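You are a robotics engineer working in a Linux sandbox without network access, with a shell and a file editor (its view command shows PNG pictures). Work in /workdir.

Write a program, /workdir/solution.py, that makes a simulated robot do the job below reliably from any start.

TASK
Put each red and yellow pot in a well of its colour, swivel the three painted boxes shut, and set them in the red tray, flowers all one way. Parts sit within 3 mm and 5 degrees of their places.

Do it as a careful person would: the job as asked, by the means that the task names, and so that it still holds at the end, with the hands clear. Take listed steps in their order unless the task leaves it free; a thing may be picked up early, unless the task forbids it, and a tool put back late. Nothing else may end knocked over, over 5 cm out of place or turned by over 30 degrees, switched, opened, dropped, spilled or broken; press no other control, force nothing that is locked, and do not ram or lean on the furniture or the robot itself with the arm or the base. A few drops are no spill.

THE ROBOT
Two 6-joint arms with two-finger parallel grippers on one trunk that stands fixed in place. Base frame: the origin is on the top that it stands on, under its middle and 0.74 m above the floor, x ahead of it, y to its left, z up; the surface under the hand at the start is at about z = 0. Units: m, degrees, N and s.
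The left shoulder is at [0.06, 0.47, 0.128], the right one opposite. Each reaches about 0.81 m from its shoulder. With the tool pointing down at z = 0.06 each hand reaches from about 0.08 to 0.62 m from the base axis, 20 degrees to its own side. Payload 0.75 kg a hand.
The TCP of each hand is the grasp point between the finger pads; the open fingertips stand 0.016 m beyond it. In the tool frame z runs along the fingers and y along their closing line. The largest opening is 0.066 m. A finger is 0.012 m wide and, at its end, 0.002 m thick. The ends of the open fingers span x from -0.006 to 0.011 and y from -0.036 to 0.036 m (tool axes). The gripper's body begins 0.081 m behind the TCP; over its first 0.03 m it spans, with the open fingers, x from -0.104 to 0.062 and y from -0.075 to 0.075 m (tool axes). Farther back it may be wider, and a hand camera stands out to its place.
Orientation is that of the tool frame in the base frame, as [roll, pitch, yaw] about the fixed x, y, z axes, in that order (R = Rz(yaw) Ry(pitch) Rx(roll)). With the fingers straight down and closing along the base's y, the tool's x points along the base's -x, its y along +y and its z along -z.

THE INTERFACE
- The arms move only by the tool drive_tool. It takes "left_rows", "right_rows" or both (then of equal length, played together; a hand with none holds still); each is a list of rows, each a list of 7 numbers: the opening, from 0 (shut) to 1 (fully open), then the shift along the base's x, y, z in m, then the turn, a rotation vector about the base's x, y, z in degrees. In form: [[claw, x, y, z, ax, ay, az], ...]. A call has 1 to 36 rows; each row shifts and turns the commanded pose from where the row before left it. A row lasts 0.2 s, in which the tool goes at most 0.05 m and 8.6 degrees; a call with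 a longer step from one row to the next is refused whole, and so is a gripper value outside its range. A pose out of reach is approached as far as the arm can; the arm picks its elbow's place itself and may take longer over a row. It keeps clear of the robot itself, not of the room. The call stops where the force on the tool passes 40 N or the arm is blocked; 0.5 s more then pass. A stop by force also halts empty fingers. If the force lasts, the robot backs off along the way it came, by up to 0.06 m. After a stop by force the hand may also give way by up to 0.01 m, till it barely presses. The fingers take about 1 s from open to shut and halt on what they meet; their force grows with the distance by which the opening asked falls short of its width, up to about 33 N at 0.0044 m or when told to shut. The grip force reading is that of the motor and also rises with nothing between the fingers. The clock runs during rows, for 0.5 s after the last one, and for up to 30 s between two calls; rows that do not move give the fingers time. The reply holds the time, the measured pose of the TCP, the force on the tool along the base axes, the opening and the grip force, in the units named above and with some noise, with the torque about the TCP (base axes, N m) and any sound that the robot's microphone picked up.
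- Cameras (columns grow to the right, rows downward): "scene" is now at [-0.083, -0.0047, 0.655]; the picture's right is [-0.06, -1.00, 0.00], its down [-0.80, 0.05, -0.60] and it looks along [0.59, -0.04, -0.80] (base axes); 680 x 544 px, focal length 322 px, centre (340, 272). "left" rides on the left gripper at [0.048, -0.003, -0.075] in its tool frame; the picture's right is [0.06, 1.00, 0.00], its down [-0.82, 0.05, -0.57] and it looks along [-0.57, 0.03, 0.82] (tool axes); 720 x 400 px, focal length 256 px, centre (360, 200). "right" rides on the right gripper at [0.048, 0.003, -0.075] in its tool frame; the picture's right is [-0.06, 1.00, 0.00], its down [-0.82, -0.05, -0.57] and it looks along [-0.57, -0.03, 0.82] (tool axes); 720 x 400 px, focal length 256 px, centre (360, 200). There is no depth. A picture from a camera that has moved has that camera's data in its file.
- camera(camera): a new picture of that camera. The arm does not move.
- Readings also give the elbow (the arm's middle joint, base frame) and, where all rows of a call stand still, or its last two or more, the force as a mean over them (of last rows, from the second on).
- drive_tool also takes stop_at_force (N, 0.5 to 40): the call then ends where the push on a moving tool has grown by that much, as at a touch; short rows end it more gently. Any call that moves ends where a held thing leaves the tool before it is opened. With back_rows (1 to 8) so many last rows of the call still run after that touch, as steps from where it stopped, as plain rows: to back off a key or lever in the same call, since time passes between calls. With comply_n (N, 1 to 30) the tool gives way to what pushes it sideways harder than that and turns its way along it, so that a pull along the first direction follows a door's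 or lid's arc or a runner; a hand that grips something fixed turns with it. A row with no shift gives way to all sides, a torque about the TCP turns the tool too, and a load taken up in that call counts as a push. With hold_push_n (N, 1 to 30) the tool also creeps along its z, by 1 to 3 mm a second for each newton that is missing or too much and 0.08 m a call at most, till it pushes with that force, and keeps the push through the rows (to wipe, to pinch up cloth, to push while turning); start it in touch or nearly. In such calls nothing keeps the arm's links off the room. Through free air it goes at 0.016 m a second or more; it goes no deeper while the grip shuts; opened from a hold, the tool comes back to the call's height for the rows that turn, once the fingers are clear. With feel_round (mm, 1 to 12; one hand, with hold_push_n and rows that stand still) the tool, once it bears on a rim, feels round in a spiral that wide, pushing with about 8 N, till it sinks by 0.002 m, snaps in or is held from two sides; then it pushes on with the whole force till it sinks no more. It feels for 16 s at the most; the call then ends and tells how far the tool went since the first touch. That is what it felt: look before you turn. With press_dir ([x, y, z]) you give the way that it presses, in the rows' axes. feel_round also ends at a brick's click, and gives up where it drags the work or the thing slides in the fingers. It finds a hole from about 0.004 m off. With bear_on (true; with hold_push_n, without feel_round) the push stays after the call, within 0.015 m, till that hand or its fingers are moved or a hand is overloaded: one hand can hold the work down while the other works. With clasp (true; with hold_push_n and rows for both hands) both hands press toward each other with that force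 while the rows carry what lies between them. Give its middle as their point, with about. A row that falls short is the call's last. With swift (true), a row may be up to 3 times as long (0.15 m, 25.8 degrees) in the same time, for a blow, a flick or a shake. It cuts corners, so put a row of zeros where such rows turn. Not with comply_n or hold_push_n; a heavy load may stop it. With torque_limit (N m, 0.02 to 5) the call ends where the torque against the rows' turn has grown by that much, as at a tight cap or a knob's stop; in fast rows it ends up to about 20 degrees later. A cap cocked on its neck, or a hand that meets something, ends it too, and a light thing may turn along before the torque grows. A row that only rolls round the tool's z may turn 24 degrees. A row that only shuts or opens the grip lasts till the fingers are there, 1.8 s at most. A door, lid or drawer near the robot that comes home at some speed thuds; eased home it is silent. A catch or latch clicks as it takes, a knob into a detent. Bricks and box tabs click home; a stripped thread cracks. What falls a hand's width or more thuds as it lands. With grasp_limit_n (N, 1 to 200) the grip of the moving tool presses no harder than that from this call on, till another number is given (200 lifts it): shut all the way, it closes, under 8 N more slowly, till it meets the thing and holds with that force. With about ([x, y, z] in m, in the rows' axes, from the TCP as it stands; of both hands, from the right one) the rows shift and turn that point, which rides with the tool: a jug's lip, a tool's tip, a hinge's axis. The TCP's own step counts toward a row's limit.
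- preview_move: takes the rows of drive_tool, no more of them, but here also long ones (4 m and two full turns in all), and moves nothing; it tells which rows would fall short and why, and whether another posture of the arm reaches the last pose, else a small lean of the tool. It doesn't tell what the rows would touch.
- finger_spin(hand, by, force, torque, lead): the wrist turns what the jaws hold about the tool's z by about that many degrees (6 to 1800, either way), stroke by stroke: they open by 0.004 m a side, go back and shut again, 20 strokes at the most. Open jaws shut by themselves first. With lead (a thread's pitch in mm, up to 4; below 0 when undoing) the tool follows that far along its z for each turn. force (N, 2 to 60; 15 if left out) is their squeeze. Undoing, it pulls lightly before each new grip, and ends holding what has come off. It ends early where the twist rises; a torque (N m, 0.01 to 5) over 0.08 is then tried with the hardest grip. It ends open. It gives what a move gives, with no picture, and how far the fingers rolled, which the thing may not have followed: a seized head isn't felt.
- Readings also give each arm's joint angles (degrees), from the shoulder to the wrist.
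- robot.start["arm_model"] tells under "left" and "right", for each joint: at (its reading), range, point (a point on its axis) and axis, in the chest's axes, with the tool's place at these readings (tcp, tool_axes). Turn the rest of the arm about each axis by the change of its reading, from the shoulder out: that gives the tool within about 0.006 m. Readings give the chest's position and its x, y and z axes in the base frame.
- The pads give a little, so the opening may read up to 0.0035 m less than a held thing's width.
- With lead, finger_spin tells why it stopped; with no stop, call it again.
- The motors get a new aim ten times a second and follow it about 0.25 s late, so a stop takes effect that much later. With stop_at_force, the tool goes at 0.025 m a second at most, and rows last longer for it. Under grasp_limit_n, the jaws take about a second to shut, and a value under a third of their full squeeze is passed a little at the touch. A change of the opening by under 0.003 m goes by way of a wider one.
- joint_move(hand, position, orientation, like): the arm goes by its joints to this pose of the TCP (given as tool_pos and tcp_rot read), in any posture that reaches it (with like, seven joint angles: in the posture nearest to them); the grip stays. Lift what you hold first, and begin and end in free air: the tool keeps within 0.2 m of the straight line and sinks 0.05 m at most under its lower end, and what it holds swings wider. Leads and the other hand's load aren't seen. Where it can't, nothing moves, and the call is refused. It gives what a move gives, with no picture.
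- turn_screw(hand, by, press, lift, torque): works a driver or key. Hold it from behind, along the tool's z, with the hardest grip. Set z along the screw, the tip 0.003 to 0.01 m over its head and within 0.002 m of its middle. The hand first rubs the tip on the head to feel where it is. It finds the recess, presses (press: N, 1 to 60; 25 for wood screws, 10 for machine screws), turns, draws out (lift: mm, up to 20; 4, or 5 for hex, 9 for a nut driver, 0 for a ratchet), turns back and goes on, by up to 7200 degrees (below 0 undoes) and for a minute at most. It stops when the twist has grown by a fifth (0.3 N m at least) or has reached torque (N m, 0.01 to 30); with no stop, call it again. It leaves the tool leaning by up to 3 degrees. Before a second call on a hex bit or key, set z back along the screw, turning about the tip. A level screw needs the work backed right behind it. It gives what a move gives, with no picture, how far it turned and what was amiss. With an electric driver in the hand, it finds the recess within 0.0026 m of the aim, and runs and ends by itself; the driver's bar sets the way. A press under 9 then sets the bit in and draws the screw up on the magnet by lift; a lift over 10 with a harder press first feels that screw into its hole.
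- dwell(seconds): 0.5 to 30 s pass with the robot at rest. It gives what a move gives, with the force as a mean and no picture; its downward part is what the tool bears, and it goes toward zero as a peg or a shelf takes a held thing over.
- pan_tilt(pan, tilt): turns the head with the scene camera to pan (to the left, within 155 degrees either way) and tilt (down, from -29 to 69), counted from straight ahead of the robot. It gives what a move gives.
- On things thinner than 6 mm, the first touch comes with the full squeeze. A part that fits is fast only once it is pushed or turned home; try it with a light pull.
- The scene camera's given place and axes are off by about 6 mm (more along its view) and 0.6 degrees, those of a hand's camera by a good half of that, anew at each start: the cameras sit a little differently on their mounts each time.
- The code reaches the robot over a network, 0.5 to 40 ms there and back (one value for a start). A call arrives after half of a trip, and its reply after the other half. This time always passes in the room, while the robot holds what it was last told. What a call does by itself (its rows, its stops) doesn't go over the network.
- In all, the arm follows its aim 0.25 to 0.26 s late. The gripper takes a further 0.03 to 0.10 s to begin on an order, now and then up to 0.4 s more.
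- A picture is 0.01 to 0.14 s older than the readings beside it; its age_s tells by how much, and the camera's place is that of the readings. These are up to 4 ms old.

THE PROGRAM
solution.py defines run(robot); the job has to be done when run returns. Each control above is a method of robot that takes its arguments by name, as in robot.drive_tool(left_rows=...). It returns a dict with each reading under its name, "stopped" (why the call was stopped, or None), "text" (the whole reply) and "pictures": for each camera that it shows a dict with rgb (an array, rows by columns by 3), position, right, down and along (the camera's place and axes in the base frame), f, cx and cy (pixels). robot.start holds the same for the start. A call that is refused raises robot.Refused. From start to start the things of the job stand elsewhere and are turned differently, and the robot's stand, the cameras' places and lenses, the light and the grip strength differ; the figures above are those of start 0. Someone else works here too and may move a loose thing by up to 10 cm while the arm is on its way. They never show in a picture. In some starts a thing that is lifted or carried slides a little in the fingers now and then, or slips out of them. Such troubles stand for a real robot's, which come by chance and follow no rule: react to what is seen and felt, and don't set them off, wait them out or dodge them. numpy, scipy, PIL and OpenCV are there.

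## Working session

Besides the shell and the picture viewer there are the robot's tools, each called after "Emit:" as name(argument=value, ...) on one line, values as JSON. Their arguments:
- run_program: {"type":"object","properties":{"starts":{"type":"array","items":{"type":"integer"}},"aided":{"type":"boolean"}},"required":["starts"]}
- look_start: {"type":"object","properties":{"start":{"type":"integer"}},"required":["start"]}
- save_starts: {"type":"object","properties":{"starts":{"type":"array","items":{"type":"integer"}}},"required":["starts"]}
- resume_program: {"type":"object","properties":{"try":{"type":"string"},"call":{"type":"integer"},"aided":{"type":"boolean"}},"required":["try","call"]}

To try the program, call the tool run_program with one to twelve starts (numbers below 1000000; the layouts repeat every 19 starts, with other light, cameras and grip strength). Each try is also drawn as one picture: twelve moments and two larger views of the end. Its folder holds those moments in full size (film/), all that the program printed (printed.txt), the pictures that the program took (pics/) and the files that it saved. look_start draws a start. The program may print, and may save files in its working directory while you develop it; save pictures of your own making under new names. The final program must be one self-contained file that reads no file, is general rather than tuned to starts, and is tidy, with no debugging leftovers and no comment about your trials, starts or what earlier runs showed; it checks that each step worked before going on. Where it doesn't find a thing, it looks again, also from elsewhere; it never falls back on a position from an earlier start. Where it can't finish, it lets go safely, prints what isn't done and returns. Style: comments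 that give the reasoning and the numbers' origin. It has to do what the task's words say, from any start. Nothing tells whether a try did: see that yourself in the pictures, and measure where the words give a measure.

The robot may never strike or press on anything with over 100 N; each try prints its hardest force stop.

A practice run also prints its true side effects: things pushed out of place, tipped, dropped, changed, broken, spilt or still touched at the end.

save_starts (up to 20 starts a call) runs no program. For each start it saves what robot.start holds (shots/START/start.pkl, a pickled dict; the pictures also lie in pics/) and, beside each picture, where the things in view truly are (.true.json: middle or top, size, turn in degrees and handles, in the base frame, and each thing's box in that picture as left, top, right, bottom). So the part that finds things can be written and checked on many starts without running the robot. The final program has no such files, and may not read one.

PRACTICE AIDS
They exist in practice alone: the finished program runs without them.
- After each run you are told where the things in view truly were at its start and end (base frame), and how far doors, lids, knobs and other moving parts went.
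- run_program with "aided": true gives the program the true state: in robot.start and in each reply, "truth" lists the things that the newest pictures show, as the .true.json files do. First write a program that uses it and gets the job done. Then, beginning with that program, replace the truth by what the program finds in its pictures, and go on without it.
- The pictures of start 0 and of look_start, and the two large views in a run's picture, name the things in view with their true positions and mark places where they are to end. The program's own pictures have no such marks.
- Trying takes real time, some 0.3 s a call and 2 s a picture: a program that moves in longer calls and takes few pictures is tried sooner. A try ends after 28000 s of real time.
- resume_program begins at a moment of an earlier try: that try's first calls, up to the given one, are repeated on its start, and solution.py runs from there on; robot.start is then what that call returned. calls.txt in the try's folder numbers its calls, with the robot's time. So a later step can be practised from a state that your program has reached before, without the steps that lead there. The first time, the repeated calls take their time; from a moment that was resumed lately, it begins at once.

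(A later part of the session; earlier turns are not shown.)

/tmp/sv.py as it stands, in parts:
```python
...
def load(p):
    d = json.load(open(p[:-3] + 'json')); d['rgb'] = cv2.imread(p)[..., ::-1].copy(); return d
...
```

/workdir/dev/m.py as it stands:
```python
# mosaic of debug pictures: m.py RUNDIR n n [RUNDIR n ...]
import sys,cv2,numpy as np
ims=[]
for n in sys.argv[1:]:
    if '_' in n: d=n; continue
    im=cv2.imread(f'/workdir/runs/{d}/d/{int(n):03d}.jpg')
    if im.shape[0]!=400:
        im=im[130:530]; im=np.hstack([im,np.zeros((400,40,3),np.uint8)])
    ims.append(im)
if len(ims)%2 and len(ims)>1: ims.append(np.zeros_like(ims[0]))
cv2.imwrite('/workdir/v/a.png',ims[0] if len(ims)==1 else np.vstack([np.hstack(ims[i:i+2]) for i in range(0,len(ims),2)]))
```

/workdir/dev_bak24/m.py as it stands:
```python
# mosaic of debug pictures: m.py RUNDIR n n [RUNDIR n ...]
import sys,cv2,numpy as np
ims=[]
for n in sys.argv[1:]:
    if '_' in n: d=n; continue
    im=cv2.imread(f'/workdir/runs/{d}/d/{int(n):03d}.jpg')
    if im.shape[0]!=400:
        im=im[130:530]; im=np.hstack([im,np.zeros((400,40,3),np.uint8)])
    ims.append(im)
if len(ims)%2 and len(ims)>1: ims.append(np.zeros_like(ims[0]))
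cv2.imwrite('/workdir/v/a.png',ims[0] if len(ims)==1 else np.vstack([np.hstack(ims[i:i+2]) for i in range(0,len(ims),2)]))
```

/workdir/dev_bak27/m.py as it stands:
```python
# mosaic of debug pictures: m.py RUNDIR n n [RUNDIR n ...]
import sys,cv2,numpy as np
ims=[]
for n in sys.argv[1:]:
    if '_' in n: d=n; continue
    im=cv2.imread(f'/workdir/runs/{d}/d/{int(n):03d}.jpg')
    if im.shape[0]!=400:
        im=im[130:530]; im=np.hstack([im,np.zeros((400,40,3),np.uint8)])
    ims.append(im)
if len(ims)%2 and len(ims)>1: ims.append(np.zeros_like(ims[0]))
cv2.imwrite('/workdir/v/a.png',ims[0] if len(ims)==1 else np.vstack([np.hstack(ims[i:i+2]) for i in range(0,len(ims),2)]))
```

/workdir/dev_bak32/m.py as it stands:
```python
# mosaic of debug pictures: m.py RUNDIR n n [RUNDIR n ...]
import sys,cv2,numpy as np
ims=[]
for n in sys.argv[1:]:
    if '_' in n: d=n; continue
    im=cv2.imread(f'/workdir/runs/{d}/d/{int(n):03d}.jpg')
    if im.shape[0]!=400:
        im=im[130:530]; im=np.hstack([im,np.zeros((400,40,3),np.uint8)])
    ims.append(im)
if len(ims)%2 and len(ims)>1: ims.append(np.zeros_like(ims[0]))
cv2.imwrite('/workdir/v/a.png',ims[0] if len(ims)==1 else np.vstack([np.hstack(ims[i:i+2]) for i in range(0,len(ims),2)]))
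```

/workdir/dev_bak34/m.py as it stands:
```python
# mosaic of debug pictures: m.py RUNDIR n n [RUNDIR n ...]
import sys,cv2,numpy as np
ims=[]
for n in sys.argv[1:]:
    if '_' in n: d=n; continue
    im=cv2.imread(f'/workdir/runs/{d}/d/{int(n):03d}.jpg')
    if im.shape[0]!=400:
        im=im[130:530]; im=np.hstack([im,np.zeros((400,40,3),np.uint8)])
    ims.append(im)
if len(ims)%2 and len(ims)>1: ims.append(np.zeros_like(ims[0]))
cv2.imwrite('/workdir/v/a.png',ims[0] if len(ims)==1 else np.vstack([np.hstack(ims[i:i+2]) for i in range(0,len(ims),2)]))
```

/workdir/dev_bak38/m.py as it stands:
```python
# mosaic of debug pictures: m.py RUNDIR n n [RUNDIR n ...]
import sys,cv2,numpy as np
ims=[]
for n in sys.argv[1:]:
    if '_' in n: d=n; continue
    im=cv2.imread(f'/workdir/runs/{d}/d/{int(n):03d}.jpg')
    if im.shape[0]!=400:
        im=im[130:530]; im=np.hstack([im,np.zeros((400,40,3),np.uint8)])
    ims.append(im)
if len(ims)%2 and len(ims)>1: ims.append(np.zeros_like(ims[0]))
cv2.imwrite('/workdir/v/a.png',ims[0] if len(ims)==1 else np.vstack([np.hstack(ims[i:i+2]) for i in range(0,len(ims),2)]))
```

View /workdir/runs/039_start4021/film.png

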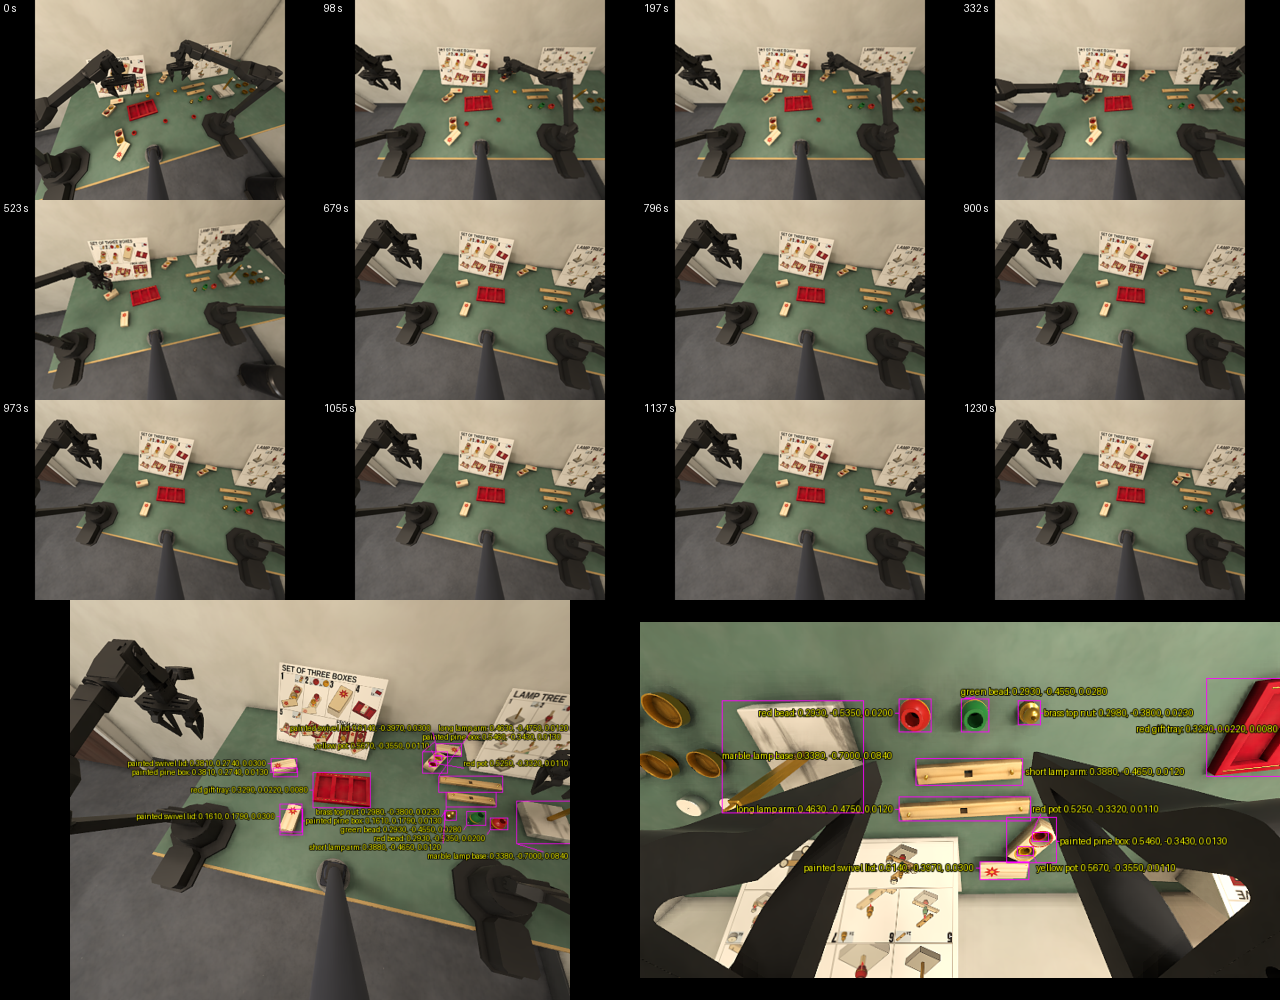

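```bash
cd /workdir/runs; grep -v "  drive" 039_start4021/log.txt | grep -v '^ *File\|^    ' | cut -c1-230 | tail -n +150 | grep -v "travel right \[ 259"; cd ../dev; python3 m.py 039_start4021 9 13 15 16
```

```text
  998 STEP shut [ 624.7 -223.6] right 0.41 0.52
  998 travel right [ 617.4 -226.8   85. ] yaw 24 room 0.016 z [246.5 230.3 210.6 186.1 158.9 132.6 110.5  92.8]
 1005   fit #49 box share 0.78 n 240 [ 631.9 -219.1  130.6  130.2   -3.3   -0.6    0.2    0.2    0.2    0.1]
 1005 offset [4.1 3.8 1. ] -1.0
 1005 in well 3 share 0.96 [-1.6  1.3 -1.2 -0.8 -0.2]
 1005   wells (True, None)
 1005 in well 4 share 1.00 [-0.8 -0.3 -0.3  0.5 -0.9]
 1005   wells (True, None)
 1005 TROUBLE the lid has no room to turn 
 1010 SURVEY #50 cpu 206 b(169,170,-8,l0RYS|1.00 0.86) b(388,268,115,l0RYS|0.99 0.87) b(624,-223,132,l129RY|0.82 0.48) t(334,18,5|0.00 0.00)
 1010 STEP carry_aside right box (624,-223)->(500,-208) merit -2.15 grip x-14 z18 yaw 0 lean -32 open 63
 1010 travel right [ 623.2 -239.8   74.5] yaw 132 room 0.016 z [247.9 236.9 224.6 210.4 193.9 175.6 156.4 137.5 120.  104.7  91.5  80. ]
 1031   fit #51 box share 0.95 n 281 [ 626.4 -221.6  131.   130.1   -0.5   -0.6   -0.1    0.2    0.2    0.1]
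 1031 offset [2.2 2.2 0.5] -1.0
 1031 TROUBLE the right arm cannot reach a pose 
 1037 SURVEY #52 cpu 210 b(388,268,115,l0RYS|1.00 0.89) b(169,170,-8,l0RYS|1.00 0.85) b(625,-223,132,l129RY|0.83 0.47) t(334,18,5|0.00 0.00)
 1037 STEP calibrate right
 1037 travel right [319.4  -7.8  75. ] yaw 15 room 0.016 z [252.2 239.1 224.3 206.5 186.  163.6 141.2 147.4 165.9 145.2 105.2]
 1045   fit #53 tray share 0.92 n 565 [334.1  17.6   4.8   0.    3.9   3.2   1.    0.1   0.1   0. ]
 1045 offset [-3.8 10.1  0.3] -0.0
 1045 travel right [319.4  -7.8  75. ] yaw 107 room 0.016 z [75.1 75.1 75.1 75.1 75.  75.  75.  75.  75. ]
 1050   fit #54 tray share 0.94 n 512 [334.   18.5   4.1   0.   -0.2  -0.3  -0.    0.2   0.1   0. ]
 1050 offset [ 0.2 -0.2  0.1] -1.0
 1050 error [-0.6 -0.3 -0.2  2.2 -1.6 -0.4] [ 0.   0.  -0.2] [-0.2  0.1 -0. ]
 1055 SURVEY #55 cpu 221 b(388,268,115,l0RYS|0.99 0.90) b(169,170,-7,l0RYS|1.00 0.83) b(624,-223,132,l129RY|0.81 0.47) t(334,18,5|0.00 0.00)
 1055 STEP carry_aside right box (624,-223)->(516,-240) merit -2.37 grip x-0 z18 yaw 180 lean 32 open 63
 1055 travel right [ 615.5 -229.1   74.5] yaw -48 room 0.016 z [250.9 233.3 211.7 185.  155.2 126.5 102.3  83.1]
 1070   fit #56 box share 0.84 n 203 [ 623.5 -229.6  130.1  130.3    8.7    0.9   -1.3    0.3    0.2    0.1]
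 1070 offset [  5.3 -14.8  -1.9] -4.0
 1070 TROUBLE the right arm cannot reach a pose 
 1074 SURVEY #57 cpu 225 b(388,268,115,l0RYS|1.00 0.91) b(169,171,-7,l0RYS|1.00 0.85) b(624,-223,132,l129RY|0.83 0.50) t(334,18,5|0.00 0.00)
 1074 STEP carry_aside right box (624,-223)->(500,-208) merit -2.56 grip x-14 z18 yaw 0 lean -32 open 63
 1074 travel right [ 623.2 -240.    74.5] yaw 132 room 0.016 z [248.5 237.4 225.1 210.9 194.3 176.  156.7 137.7 120.2 104.8  91.6  80. ]
 1084   fit #58 box share 0.97 n 296 [ 626.3 -223.2  128.   129.8   -0.8   -0.4    0.9    0.2    0.2    0.1]
 1084 offset [1.1 0.9 0.2] -3.0
 1084 TROUBLE the right arm cannot reach a pose 
 1090 SURVEY #59 cpu 229 b(169,170,-8,l0RYS|1.00 0.86) b(389,268,115,l0RYS|0.99 0.87) b(625,-223,132,l128RY|0.83 0.47) t(334,18,5|0.00 0.00)
 1090 STEP carry_aside right box (625,-223)->(516,-240) merit -2.78 grip x-0 z18 yaw 180 lean 32 open 63
 1090 travel right [ 615.4 -229.4   74.5] yaw -48 room 0.016 z [252.1 234.3 212.6 185.7 155.8 126.9 102.5  83.2]
 1097   fit #60 box share 0.80 n 218 [ 627.5 -239.7  129.1  130.3    3.8    0.7   -0.2    0.2    0.1    0.1]
 1097 offset [  3.6 -18.8  -2.1] -4.0
 1099   fit #61 box share 0.14 n 39 [ 630.5 -240.6  128.6  129.7    0.2    0.4    0.3    0.4    0.7    0.2]
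 1099 TROUBLE the box is not where it was 
 1110 SURVEY #62 cpu 247 b(388,268,115,l0RYS|0.99 0.88) b(169,171,-7,l0RYS|1.00 0.84) b(618,-228,137,l130RY|0.81 0.55) t(334,18,5|0.00 0.00)
 1110 STEP carry_aside right box (618,-228)->(500,-208) merit -2.22 grip x-14 z18 yaw 0 lean -20 open 63
 1110 travel right [ 616.6 -243.1   74.2] yaw 137 room 0.016 z [243.5 233.1 221.8 208.7 193.6 176.7 158.8 141.  124.1 109.   95.9  84.5  74.2]
 1131   fit #63 box share 0.97 n 282 [ 615.9 -226.   133.5  129.8   -1.6    0.4    0.     0.2    0.2    0.1]
 1131 offset [-2.3  1.9  1. ] -4.0
 1131 TROUBLE the right arm cannot reach a pose 
 1137 SURVEY #64 cpu 262 b(388,267,115,l0RYS|1.00 0.89) b(169,171,-7,l0RYS|1.00 0.83) b(618,-228,137,l130RY|0.80 0.56) t(334,18,5|0.00 0.00)
 1137 STEP calibrate right
 1137 travel right [319.4  -7.8  75. ] yaw 15 room 0.016 z [248.1 235.4 220.8 203.5 183.4 161.6 139.7 146.6 165.3 144.7 104.7]
 1156   fit #65 tray share 0.91 n 534 [334.1  17.8   4.8   0.    3.9   3.2   1.1   0.1   0.1   0. ]
 1156 offset [-4.1 10.5  0.3] -0.0
 1156 travel right [319.4  -7.8  75. ] yaw 107 room 0.016 z [75. 75. 75. 75. 75. 75. 75. 75. 75.]
 1160   fit #66 tray share 0.93 n 502 [334.1  18.8   4.    0.   -0.   -0.4  -0.1   0.2   0.1   0. ]
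 1160 offset [ 0.3 -0.   0.1] -1.0
 1160 error [-0.6 -0.3 -0.2  2.3 -1.6 -0.4] [ 0.  -0.  -0.2] [-0.2  0.1 -0. ]
 1166 SURVEY #67 cpu 275 b(388,267,115,l0RYS|0.99 0.88) b(169,171,-7,l0RYS|1.00 0.85) b(618,-228,137,l130RY|0.82 0.56) t(334,18,5|0.00 0.00)
 1166 STEP carry_aside right box (618,-228)->(500,-208) merit -2.61 grip x-14 z18 yaw 0 lean -20 open 63
 1166 travel right [ 617.5 -242.9   74.2] yaw 137 room 0.016 z [249.9 239.2 227.4 213.8 198.1 180.6 162.  143.5 126.  110.3  96.7  84.9  74.2]
 1184   fit #68 box share 0.96 n 275 [ 622.2 -230.7  135.4  130.    -2.1   -0.7    0.2    0.2    0.2    0.1]
 1184 offset [ 2.3 -0.7  0.9] 0.0
 1186   fit #69 box share 0.98 n 245 [ 618.9 -228.9  136.8  130.1   -0.5    0.2    0.1    0.1    0.1    0.1]
 1193   fit #70 box share 0.40 n 89 [ 616.  -234.1  145.   129.3    0.3    0.1    0.4    0.1    0.1    0.2]
 1193 TROUBLE the box is not where it was 
 1202 SURVEY #71 cpu 281 b(388,267,115,l0RYS|1.00 0.89) b(169,171,-7,l0RYS|1.00 0.85) b(548,-343,147,l124RY|0.96 0.67) t(334,18,5|0.00 0.00)
 1202 STEP carry_aside right box (548,-343)->(532,-272) merit 1.84 grip x14 z18 yaw 180 lean 0 open 63
 1202 travel right [ 536.4 -335.3   74. ] yaw -33 room 0.016 z [262.9 236.2 200.5 160.5 120.5  86.6]
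 1210   fit #72 box share 0.94 n 317 [ 552.7 -348.7  147.2  123.8   -2.3   -0.6   -0.2    0.1    0.1    0.1]
 1210 offset [ 5.  -5.5  1.6] -0.0
 1211   fit #73 box share 0.85 n 269 [ 550.3 -345.6  146.4  124.     0.1   -0.3    0.2    0.     0.1    0.1]
 1220   fit #74 box share 0.85 n 276 [ 549.5 -346.1  146.1  124.4    1.    -0.3   -0.1    0.     0.     0.1]
 1226 TROUBLE the right hand did not get round the box 
 1230 SURVEY #75 cpu 285 b(548,-343,147,l124RY|0.97 0.69) b(388,268,115,l0RYS|0.99 0.89) b(169,170,-7,l0RYS|1.00 0.84) t(334,18,5|0.00 0.00)
```

```bash
cd /workdir/runs; for d in */; do d=${d%/}; n=${d##*start}; if [ $((n%19)) = 12 ] && [ -f $d/log.txt ]; then echo "== $d"; grep "STEP\|TROUBLE\|LOOK" $d/log.txt | grep -v "fill\|calibrate" | cut -c1-150 | head -14; fi; done 2>/dev/null | tail -120
```

```text
== 014_start31
   26 TROUBLE the box is not where it was 
  285 TROUBLE the yellow pot did not enter its well 
  305 STEP look_into [149.8 189.8] left 
  439 STEP shut [442.7 318.3] left -0.38 0.0
  485 STEP shut [150.1 189.9] left -0.47 0.0
  521 STEP carry_aside right box (622,-228)->(532,-272) merit 0.82 grip x28 z18 yaw 180 lean 32 open 63
  564 STEP shut [ 531.8 -273.5] right 0.39 0.52
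  590 STEP seat left box (161,179)->(329,22) merit 1.91 grip x-14 z18 yaw 0 lean 0 open 63
  627 STEP seat left box (466,323)->(322,90) merit 1.05 grip x-14 z18 yaw 0 lean 0 open 63
  659 STEP seat right box (531,-259)->(336,-46) merit 1.00 grip x-14 z18 yaw 0 lean 0 open 63
  708 STEP look_over [329.4  21.8] left 
  720 STEP look_over [322.8  89.5] left 
== 021_start1000
  326 STEP shut [146.8 189.7] left -0.49 0.0
  350 STEP shut [366.9 270.3] left -2.93 0.0
  382 STEP carry_aside right box (612,-231)->(516,-256) merit 1.21 grip x14 z18 yaw 180 lean 32 open 63
  407 STEP shut [ 515.8 -256. ] right 0.44 0.52
  433 STEP seat left box (367,280)->(324,23) merit 1.93 grip x14 z18 yaw 180 lean 0 open 63
  494 STEP look_over right 
  506 STEP seat left box (157,182)->(317,91) merit 1.05 grip x14 z18 yaw 180 lean 0 open 63
  547 STEP look_over right 
  559 STEP seat right box (513,-242)->(331,-45) merit 1.02 grip x14 z18 yaw 180 lean 0 open 63
  592 STEP look_over right 
== 024_start1038
  224 STEP carry_aside right box (615,-233)->(516,-240) merit 1.16 grip x14 z18 yaw 180 lean 32 open 63
  322 STEP shut [153.8 192.9] left -0.46 0.0
  347 STEP shut [382. 267.] left -2.92 0.0
  380 STEP shut [ 514.9 -240.7] right 0.47 0.26
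  406 STEP seat left box (387,277)->(331,21) merit 1.93 grip x14 z18 yaw 180 lean 0 open 63
  446 STEP look_over left 
  458 STEP seat right box (518,-231)->(337,-46) merit 1.03 grip x14 z18 yaw 180 lean 0 open 63
  489 STEP look_over left 
  502 STEP seat left box (163,185)->(326,91) merit 1.02 grip x14 z18 yaw 180 lean 0 open 63
  577 TROUBLE the tray is not where it was 
  602 STEP look_over left 
  614 STEP seat left box (163,185)->(325,105) merit 1.01 grip x-14 z18 yaw 0 lean 0 open 63
  651 STEP look_over left 
== 025_start1038
  278 TROUBLE the yellow pot did not enter its well 
  298 STEP look_into [153.4 192.6] left 
  426 STEP shut [153.3 192.5] left -0.46 0.0
  460 STEP shut [379.1 267.3] left -2.92 0.0
  502 STEP carry_aside right box (622,-232)->(532,-272) merit 1.25 grip x14 z18 yaw 180 lean 32 open 63
  534 STEP shut [ 533.2 -274.4] right 0.39 0.52
  570 STEP seat left box (382,280)->(331,21) merit 1.93 grip x14 z18 yaw 180 lean 0 open 63
  666 STEP look_over left 
  678 STEP seat left box (164,183)->(325,90) merit 1.02 grip x14 z18 yaw 180 lean 0 open 63
  776 STEP look_over left 
  788 STEP seat right box (538,-251)->(337,-47) merit 1.02 grip x14 z18 yaw 180 lean 0 open 63
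  888 STEP look_over left 
== 027_start2007
  356 STEP shut [157.1 189.7] left -0.45 0.0
  392 STEP shut [367.6 263.7] left -2.95 0.0
  438 STEP carry_aside right box (615,-224)->(516,-256) merit 1.19 grip x14 z18 yaw 180 lean 32 open 63
  474 STEP shut [ 513.  -253.1] right 0.45 0.52
  511 STEP seat left box (368,271)->(330,25) merit 1.94 grip x14 z18 yaw 180 lean 0 open 63
  549 STEP look_over right 
  562 STEP seat right box (510,-235)->(336,-42) merit 1.06 grip x14 z18 yaw 180 lean 0 open 63
  601 STEP look_over right 
  613 STEP seat left box (165,179)->(323,91) merit 1.02 grip x14 z18 yaw 180 lean 0 open 63
  667 STEP look_over right 
== 036_start4002
  177 TROUBLE the red pot is not where it was 
  390 STEP shut [161.  192.1] left -0.44 0.0
  422 STEP shut [384.  266.7] left 1.01 0.26
  457 STEP carry_aside right box (615,-228)->(516,-240) merit 1.18 grip x14 z18 yaw 180 lean 32 open 63
  492 STEP shut [ 515.5 -239.4] right -0.32 0.52
  518 STEP seat left box (389,277)->(333,24) merit 1.93 grip x14 z18 yaw 180 lean 0 open 63
  554 STEP look_over right 
  566 STEP seat right box (517,-229)->(340,-43) merit 1.04 grip x14 z18 yaw 180 lean 0 open 63
  638 STEP look_over right 
  651 STEP seat left box (169,182)->(326,91) merit 1.03 grip x14 z18 yaw 180 lean 0 open 63
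  697 STEP look_over right 
== 038_start4021
  350 STEP shut [160.1 181.2] left -0.45 0.0
  376 STEP shut [383.2 256. ] left -2.94 0.0
  408 STEP shut [ 615.  -224.8] right 0.42 0.26
  416 TROUBLE the box is not where it was 
  420 STEP shut [ 611.3 -229.2] right 1.2 0.26
  437 TROUBLE the lid has no room to turn 
  444 STEP shut [392.6 267.7] left -0.55 0.0
  462 LOOK ELSEWHERE [(np.int64(1), 'lid(s) not shut'), (3, 'box(es) not in the tray')]
  462 LOOK ELSEWHERE [(np.int64(1), 'lid(s) not shut'), (3, 'box(es) not in the tray')]
  462 STEP shut [387.  262.3] left -0.57 0.0
  507 STEP shut [387.2 262.4] left -0.57 0.0
  526 LOOK ELSEWHERE [(np.int64(1), 'lid(s) not shut'), (3, 'box(es) not in the tray')]
  526 LOOK ELSEWHERE [(np.int64(1), 'lid(s) not shut'), (3, 'box(es) not in the tray')]
  526 LOOK ELSEWHERE [(np.int64(1), 'lid(s) not shut'), (3, 'box(es) not in the tray')]
== 039_start4021
  649 LOOK ELSEWHERE [(np.int64(1), 'lid(s) not shut'), (3, 'box(es) not in the tray')]
  649 STEP carry_aside right box (624,-224)->(516,-240) merit 0.82 grip x-0 z18 yaw 180 lean 32 open 63
  673 TROUBLE the box is not where it was 
  679 STEP carry_aside right box (625,-223)->(516,-240) merit 0.42 grip x-0 z18 yaw 180 lean 32 open 63
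  687 TROUBLE the box is not where it was 
  693 STEP carry_aside right box (624,-223)->(500,-208) merit 0.15 grip x0 z18 yaw 0 lean -32 open 63
  710 TROUBLE the right arm cannot reach a pose 
  718 STEP carry_aside right box (624,-223)->(516,-240) merit 0.01 grip x-0 z18 yaw 180 lean 32 open 63
  733 TROUBLE the box is not where it was 
  754 STEP carry_aside right box (624,-224)->(500,-208) merit -0.24 grip x0 z18 yaw 0 lean -32 open 63
  770 TROUBLE the right arm cannot reach a pose 
  776 STEP carry_aside right box (624,-223)->(516,-240) merit -0.39 grip x-0 z18 yaw 180 lean 32 open 63
  790 TROUBLE the box is not where it was 
  796 STEP carry_aside right box (625,-224)->(500,-208) merit -0.65 grip x0 z18 yaw 0 lean -32 open 63
```

View /workdir/v/a.png

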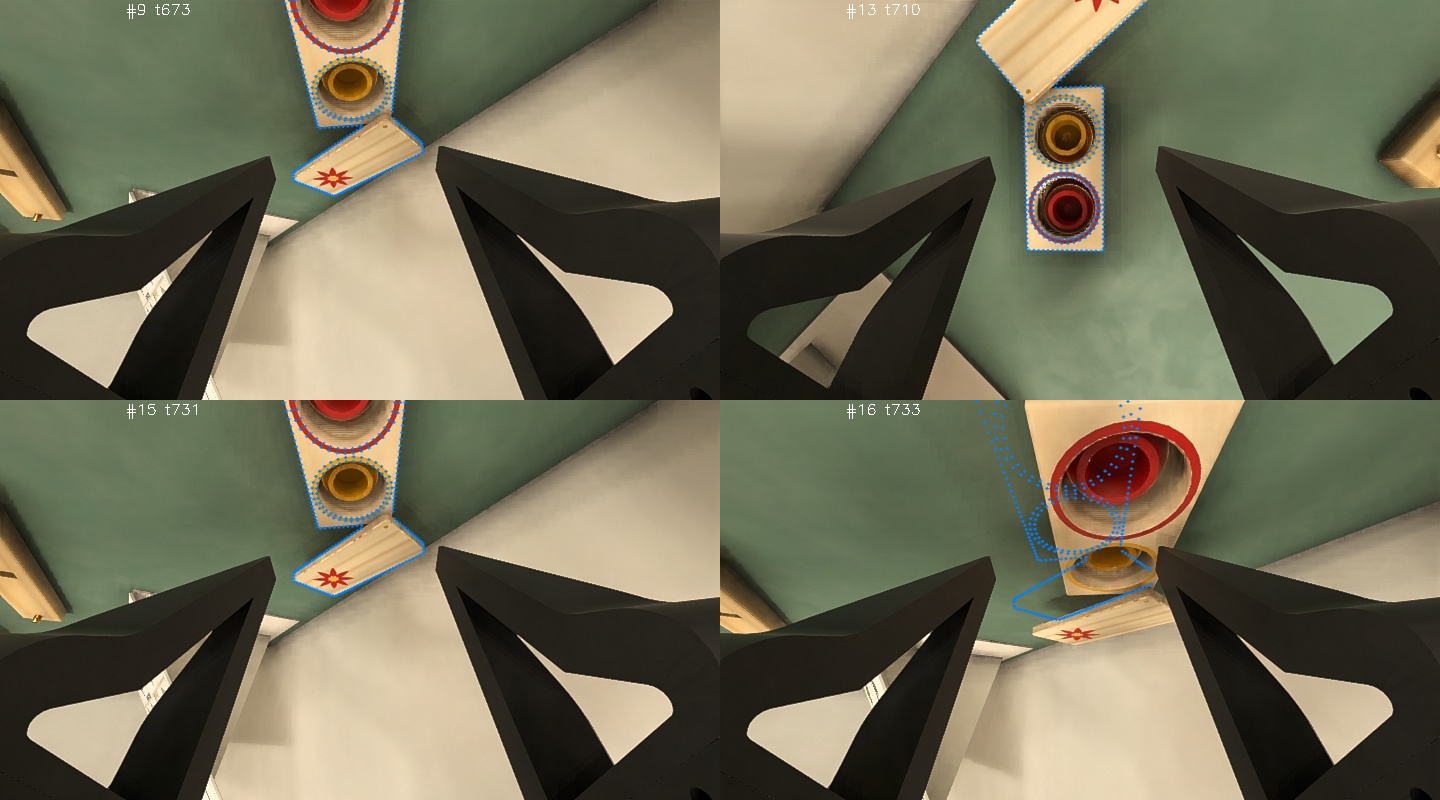

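```bash
cd /workdir/dev; cat lib.py | head -30; cat kin.py; awk '/ 649 STEP/,/ 679 SURVEY/' ../runs/039_start4021/log.txt | cut -c1-200;  awk '/ 718 STEP/,/ 737 SURVEY/' ../runs/039_start4021/log.txt | cut -c1-200; awk '/ 457 STEP/,/ 492 STEP/' ../runs/036_start4002/log.txt | cut -c1-200
```

```text
import os
for _f in ['head','kin','lab','shapes','view','hand','things','survey']: exec(open(f'/workdir/dev/{_f}.py').read())
np.set_printoptions(precision=2,suppress=True,linewidth=170)
def tool(r,h): return np.array(r[h+'_tool_pos']),Rotation.from_euler('xyz',r[h+'_tcp_rot'],degrees=True).as_matrix()
def mount(r,h):
    v=View(r['pictures'][h]); p,R=tool(r,h); return R.T@(v.place-p), v.axes@R
def mosaic(ims,n,f='/workdir/v/a.png'):
    ims=list(ims)
    while len(ims)%n: ims.append(ims[0]*0)
    cv2.imwrite(f,np.vstack([np.hstack(ims[i:i+n]) for i in range(0,len(ims),n)]))
class Chain:
    """Kinematics of one arm, from the joint axes that the robot reports."""

    def __init__(self, model, chest):
        real = [0, 1, 3, 4, 5, 6]                       # the third of the seven joints is a dummy
        self.at = np.radians(np.array(model["at"])[real])
        self.range = np.radians(np.array(model["range"])[real])
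        self.points = np.array(model["point"])[real] + chest
        self.axes = np.array([unit(model["axis"][i]) for i in real])
        self.tcp = np.array(model["tcp"]) + chest
        self.tool = Rotation.from_matrix(np.array(model["tool_axes"]).T).as_matrix()
        self.shoulder = self.points[1]

    def links(self, q):
        """Tool position and rotation, and every joint's point and axis, at joint angles q."""
        turns = Rotation.from_rotvec(self.axes * (q - self.at)[:, None]).as_matrix()
        R, t, points, axes = np.eye(3), np.zeros(3), [], []
        for spin, point, axis in zip(turns, self.points, self.axes):
            points.append(R @ point + t)
            axes.append(R @ axis)
            t = t + R @ (point - spin @ point)
            R = R @ spin
        return R @ self.tcp + t, R @ self.tool, np.array(points), np.array(axes)

    def forward(self, q):
        return self.links(q)[:2]

    def jacobian(self, q):
        p, _, points, axes = self.links(q)
        return np.vstack([np.cross(axes, p - points).T, axes.T])

    def inverse(self, p, R, q):
        """Joint angles nearest to q for this tool pose (damped Newton steps), or None."""
        q = np.array(q, float)
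        for _ in range(40):
            at, turned, points, axes = self.links(q)
            miss = np.r_[p - at, rotvec(R @ turned.T)]
            if np.abs(miss).max() < 2e-6:
                return q
            J = np.vstack([np.cross(axes, at - points).T, axes.T])
            step = np.linalg.solve(J.T @ J + 1e-6 * np.eye(6), J.T @ miss)
            q += step * min(1.0, 0.5 / np.abs(step).max())
        return None
  649 STEP carry_aside right box (624,-224)->(516,-240) merit 0.82 grip x-0 z18 yaw 180 lean 32 open 63
  649 travel right [ 614.1 -229.8   74.5] yaw -48 room 0.016 z [249.6 232.1 210.7 184.2 154.6 126.1 102.1  83. ]
  673   drive 15 [ 4.  -6.9 -3.7] [ 1.5 -5.7 11.5 -2.  -6.   4.3] sag [-1.4 -0.5  0.2  1.5 -0.7 -1. ]
  673   fit #9 box share 0.89 n 229 [ 618.7 -236.   130.   130.3   16.8    1.8   -2.8    0.3    0.2    0.1]
  673 TROUBLE the box is not where it was 
  673 travel right [ 259.9 -469.9  250. ] yaw -0 room -1.000 z [ 70.8  88.8 110.7 137.8 168.  197.2 221.8 241.3]
  679   drive 15 [-2.3 -0.3 -3.1] [-1.5  1.3 -1.5  1.5  1.2 -2.1] sag [-0.2 -1.8  1.5  0.1 -2.   0.3]
  679 SURVEY #10 cpu 44 b(388,268,115,l0RYS|0.99 0.89) b(169,171,-7,l0RYS|1.00 0.84) b(625,-223,132,l128RY|0.83 0.48) t(334,18,5|0.00 0.00)
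  718 STEP carry_aside right box (624,-223)->(516,-240) merit 0.01 grip x-0 z18 yaw 180 lean 32 open 63
  718 travel right [ 614.1 -229.9   74.5] yaw -48 room 0.016 z [252.5 234.6 212.9 186.  155.9 127.  102.6  83.2]
  731   drive 15 [ 5.5 -5.7 -1.2] [ 1.4 -5.3 11.  -2.  -5.4  4.3] sag [-1.2 -0.2 -0.1  1.3 -0.7 -1.1]
  731   fit #15 box share 0.90 n 229 [ 619.8 -234.2  130.5  130.4   13.1    1.5   -2.4    0.3    0.2    0.1]
  731 offset [ -8.2 -13.  -13. ] -1.0
  733   drive 4 [ 2.8  0.8 15.3] [ 0.3 -0.   3.2 -0.9 -2.   1.7] sag [-0.  -1.6  1.3 -0.1 -2.1  0.3]
  733   fit #16 box share 0.00 n 0 [ 617.1 -233.6  131.   130.4    0.1   -0.    -0.     2.5    2.3    5.5]
  733 TROUBLE the box is not where it was 
  733 travel right [ 259.9 -469.9  250. ] yaw -0 room 0.016 z [ 53.3  64.4  89.6 120.8 155.6 189.2 217.5 240. ]
  737   drive 16 [-0.3 -2.9 -8.4] [-1.7  1.3 -2.5  2.4  2.6 -3. ] sag [ 0.2 -1.6  2.7 -0.8 -3.4  1.6]
  737 SURVEY #17 cpu 73 b(388,267,115,l0RYS|0.99 0.90) b(169,170,-8,l0RYS|1.00 0.83) b(625,-224,132,l128RY|0.82 0.47) t(334,18,5|0.00 0.00)
  457 STEP carry_aside right box (615,-228)->(516,-240) merit 1.18 grip x14 z18 yaw 180 lean 32 open 63
  457 travel right [ 606.  -220.1   74.5] yaw -41 room 0.016 z [251.2 233.5 211.9 185.2 155.3 126.6 102.4  83.1]
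  472   drive 15 [-0.1  3.3  3.4] [-0.2  0.2  0.4 -0.3  0.   0.5] sag [-0.1  0.2  0.3 -0.  -0.9 -0.1]
  472   fit #61 box share 0.80 n 230 [ 617.4 -229.3  138.1  130.3   -1.1    0.2    0.5    0.2    0.2    0.1]
  472 offset [2.4 0.1 0.6] -1.0
  474   drive 4 [ 0.8 -2.5  1.5] [ 0.3  0.   0.3 -0.2 -0.4  0.3] sag [-0.2  0.4  0.6 -0.3 -0.9  0.4]
  474   fit #62 box share 0.77 n 235 [ 616.2 -228.3  138.3  130.1   -0.2    0.3    0.4    0.1    0.1    0.1]
  476   drive 1 [ 0.2  0.4 -0.2] [ 0.  -0.1  0.1 -0.1 -0.   0.1] sag [-0.1  0.4  0.7 -0.3 -1.   0.5]
  477   drive 3 [-1.1 -1.7  2.1] [ 0.1  0.4 -0.2 -0.1 -0.4  0.1] sag [-0.1  0.4  0.7 -0.4 -1.   0.5]
  477   fit #63 box share 0.74 n 243 [ 616.8 -227.8  138.5  131.6    0.2    0.2    0.1    0.1    0.1    0.1]
  479   drive 1 [-0.1 -0.6 -0.8] [ 0.1  0.4 -0.9 -0.1  0.8 -0.1] sag [-0.1  0.5  0.6 -0.4 -1.2  0.5]
  480 gripped box 0.0467 [-0.2  0.5 -0.8] [-2.8 -0.  17.9]
  480 travel right [ 505.4 -234.9   38.8] yaw -26 room 0.016 z [26.8 26.8 26.8 38.8]
  483   drive 7 [-0.9 -1.8 -6. ] [ 0.2 -0.5 -0.2 -0.3  0.2  0.4] sag [-0.1  0.6  0.3 -0.5 -0.9  0.5]
  483   fit #64 hold box share 0.74 n 212 [ -0.1   0.    1.   -0.7   0.2  -0.9 131.6]
  484   drive 1 [-0.  -0.3  2.7] [-0.   0.4 -0.2  0.2 -0.  -0.1] sag [ 0.1  0.2  0.2 -0.7 -0.7  0.8]
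  486   drive 3 [ 0.6 -0.5  1.3] [ 0.   0.1  0.1  0.  -0.2 -0.2] sag [ 0.1  0.3  0.1 -0.6 -0.7  0.8]
  486 lowered [ 0.6 -0.5  0.3]
  488   drive 4 [ 0.3  0.7 -1.4] [-0.  -0.3  0.2 -0.1 -0.1  0.1] sag [ 0.1  0.3  0.1 -0.6 -0.7  0.8]
  488 travel right [ 259.9 -469.9  250. ] yaw -0 room 0.016 z [ 52.5  67.8  98.5 136.9 176.7 211.5 238.4]
  492   drive 14 [-0.9 -0.2  1.8] [-0.5  0.2  0.2  0.6 -0.3 -1.3] sag [ 0.1  0.3  0.1 -0.6 -0.7  0.8]
  492 SURVEY #65 cpu 175 b(515,-239,155,l130RY|0.95 0.68) b(389,277,116,l0RYS|1.00 0.85) b(169,183,-8,l0RYS|1.00 0.76) t(333,24,5|0.00 0.00)
  492 STEP shut [ 515.5 -239.4] right -0.32 0.52
```

```bash
cd /workdir/dev; cat t_hand.py; cat > /tmp/q.py <<'E'
import pickle,sys,numpy as np
np.set_printoptions(precision=1,suppress=True,linewidth=200)
for run,n in [('039_start4021',k) for k in (9,11,13,15,16,21,27)]+[('036_start4002',61),('036_start4002',62)]:
    d=pickle.load(open(f'/workdir/runs/{run}/d/{n:03d}.pkl','rb'))
    p=d['pic']; A=np.array([p['right'],p['down'],p['along']])
    from scipy.spatial.transform import Rotation as Ro
    print(run,n,'q',np.degrees(d['q']),'model-pic',(d['place']-np.array(p['position']))*1000,np.degrees(Ro.from_matrix(d['axes'].T@A).as_rotvec()),'age',p.get('age_s'),'err',np.degrees(d['error'][:6]))
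E
python3 /tmp/q.py
```

```text
import sys,json,os,re,glob; os.chdir('/tmp'); exec(open('/workdir/solution.py').read())
class Rb: pass
_A={}
def hand(run,n):
    """arm and view as they were at picture n"""
    r=pickle.load(open(f'/workdir/runs/{run}/d/{int(n):03d}.pkl','rb')); pic=dict(r['pic'],rgb=cv2.imdecode(r['png'],1))
    if r['side'] not in _A:
        rb=Rb(); rb.start=pickle.load(open('/workdir/shots/0/start.pkl','rb')); _A[r['side']]=Arm(rb,r['side'])
    a=copy.copy(_A[r['side']]); a.q,a.error,a.doubt,a.opening,a.mount,a.optics=r['q'],r['error'].copy(),r['doubt'],r['opening'],r['mount'],r['optics']; a.shift=np.zeros(3)
    tip,R=a.pose(); a.shift=r['place']-(tip+R@(a.mount-TIP))
    v=View(pic,r['place'],r['axes'])
    for side in (-1,1): v.hide(v.pixel((finger_outline(a.opening,side)-a.mount)@a.optics.T),4)
    os.makedirs('d',exist_ok=True); DEV['n']=int(n); DEV['im']=np.ascontiguousarray(pic['rgb'][...,::-1]).copy(); DEV['name']='/tmp/d/%03d'%int(n)
    return a,v,r
def fits(run):
    for l in open(f'/workdir/runs/{run}/log.txt'):
        m=re.match(r'\s*\d+\s+fit #(\d+) (.*) share (\S+) n (\d+) \[(.*)\]',l)
        if m: yield int(m[1]),m[2],float(m[3]),int(m[4]),np.array(m[5].split(),float)
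039_start4021 9 q [ 33.8  64.   16.4 -32.   97.4  77.6] model-pic [ 3.8 -9.   0.3] [ 2.7 -0.1  0.9] age 0.129 err [-0.7 -0.3 -0.2  2.2 -1.5 -0.4]
039_start4021 11 q [ 33.6  63.3  17.4 -31.9  96.5  77.1] model-pic [ 3.8 -8.8  0.5] [ 2.6 -0.2  0.9] age 0.114 err [-0.7 -0.3 -0.2  2.2 -1.5 -0.4]
039_start4021 13 q [ 34.8  53.1  36.4 -33.2  85.8 -96.1] model-pic [  1.3 -12.5  -2.5] [2.6 0.  0.4] age 0.109 err [-0.7 -0.3 -0.2  2.2 -1.5 -0.4]
039_start4021 15 q [ 33.8  63.1  18.  -32.1  96.4  78.5] model-pic [ 4.1 -8.1  1.5] [ 2.7 -0.   1.3] age 0.135 err [-0.6 -0.1 -0.3  2.2 -1.6 -0.8]
039_start4021 16 q [ 34.1  58.4  33.3 -33.6  86.4  85.7] model-pic [ 3.5 -7.6  1.3] [2.7 0.2 1. ] age 0.133 err [-0.6 -0.1 -0.3  2.2 -1.6 -0.8]
039_start4021 21 q [ 34.3  54.   36.1 -32.8  85.6 -96.7] model-pic [  1.5 -10.2  -2.4] [ 2.7 -0.1  0.4] age 0.12 err [-0.6 -0.3 -0.2  2.3 -1.6 -0.3]
039_start4021 27 q [ 33.6  62.6  16.3 -32.3  97.4  77.8] model-pic [ 2.2 -6.9  1.1] [ 2.7 -0.1  1.7] age 0.114 err [-0.7 -0.2 -0.2  2.2 -1.9 -1. ]
036_start4002 61 q [ 35.3  49.5  44.  -33.1  80.2  79.6] model-pic [-2.2 -4.4  2.7] [2.  0.4 0.6] age 0.027 err [-0.8 -0.4 -0.3  2.  -0.9 -1.1]
036_start4002 62 q [ 34.7  51.6  46.3 -34.1  77.3  83.1] model-pic [-3.7 -3.5  2.9] [2.2 0.7 0.7] age 0.048 err [-0.9 -0.3 -0.3  2.2 -1.2 -1.5]
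```

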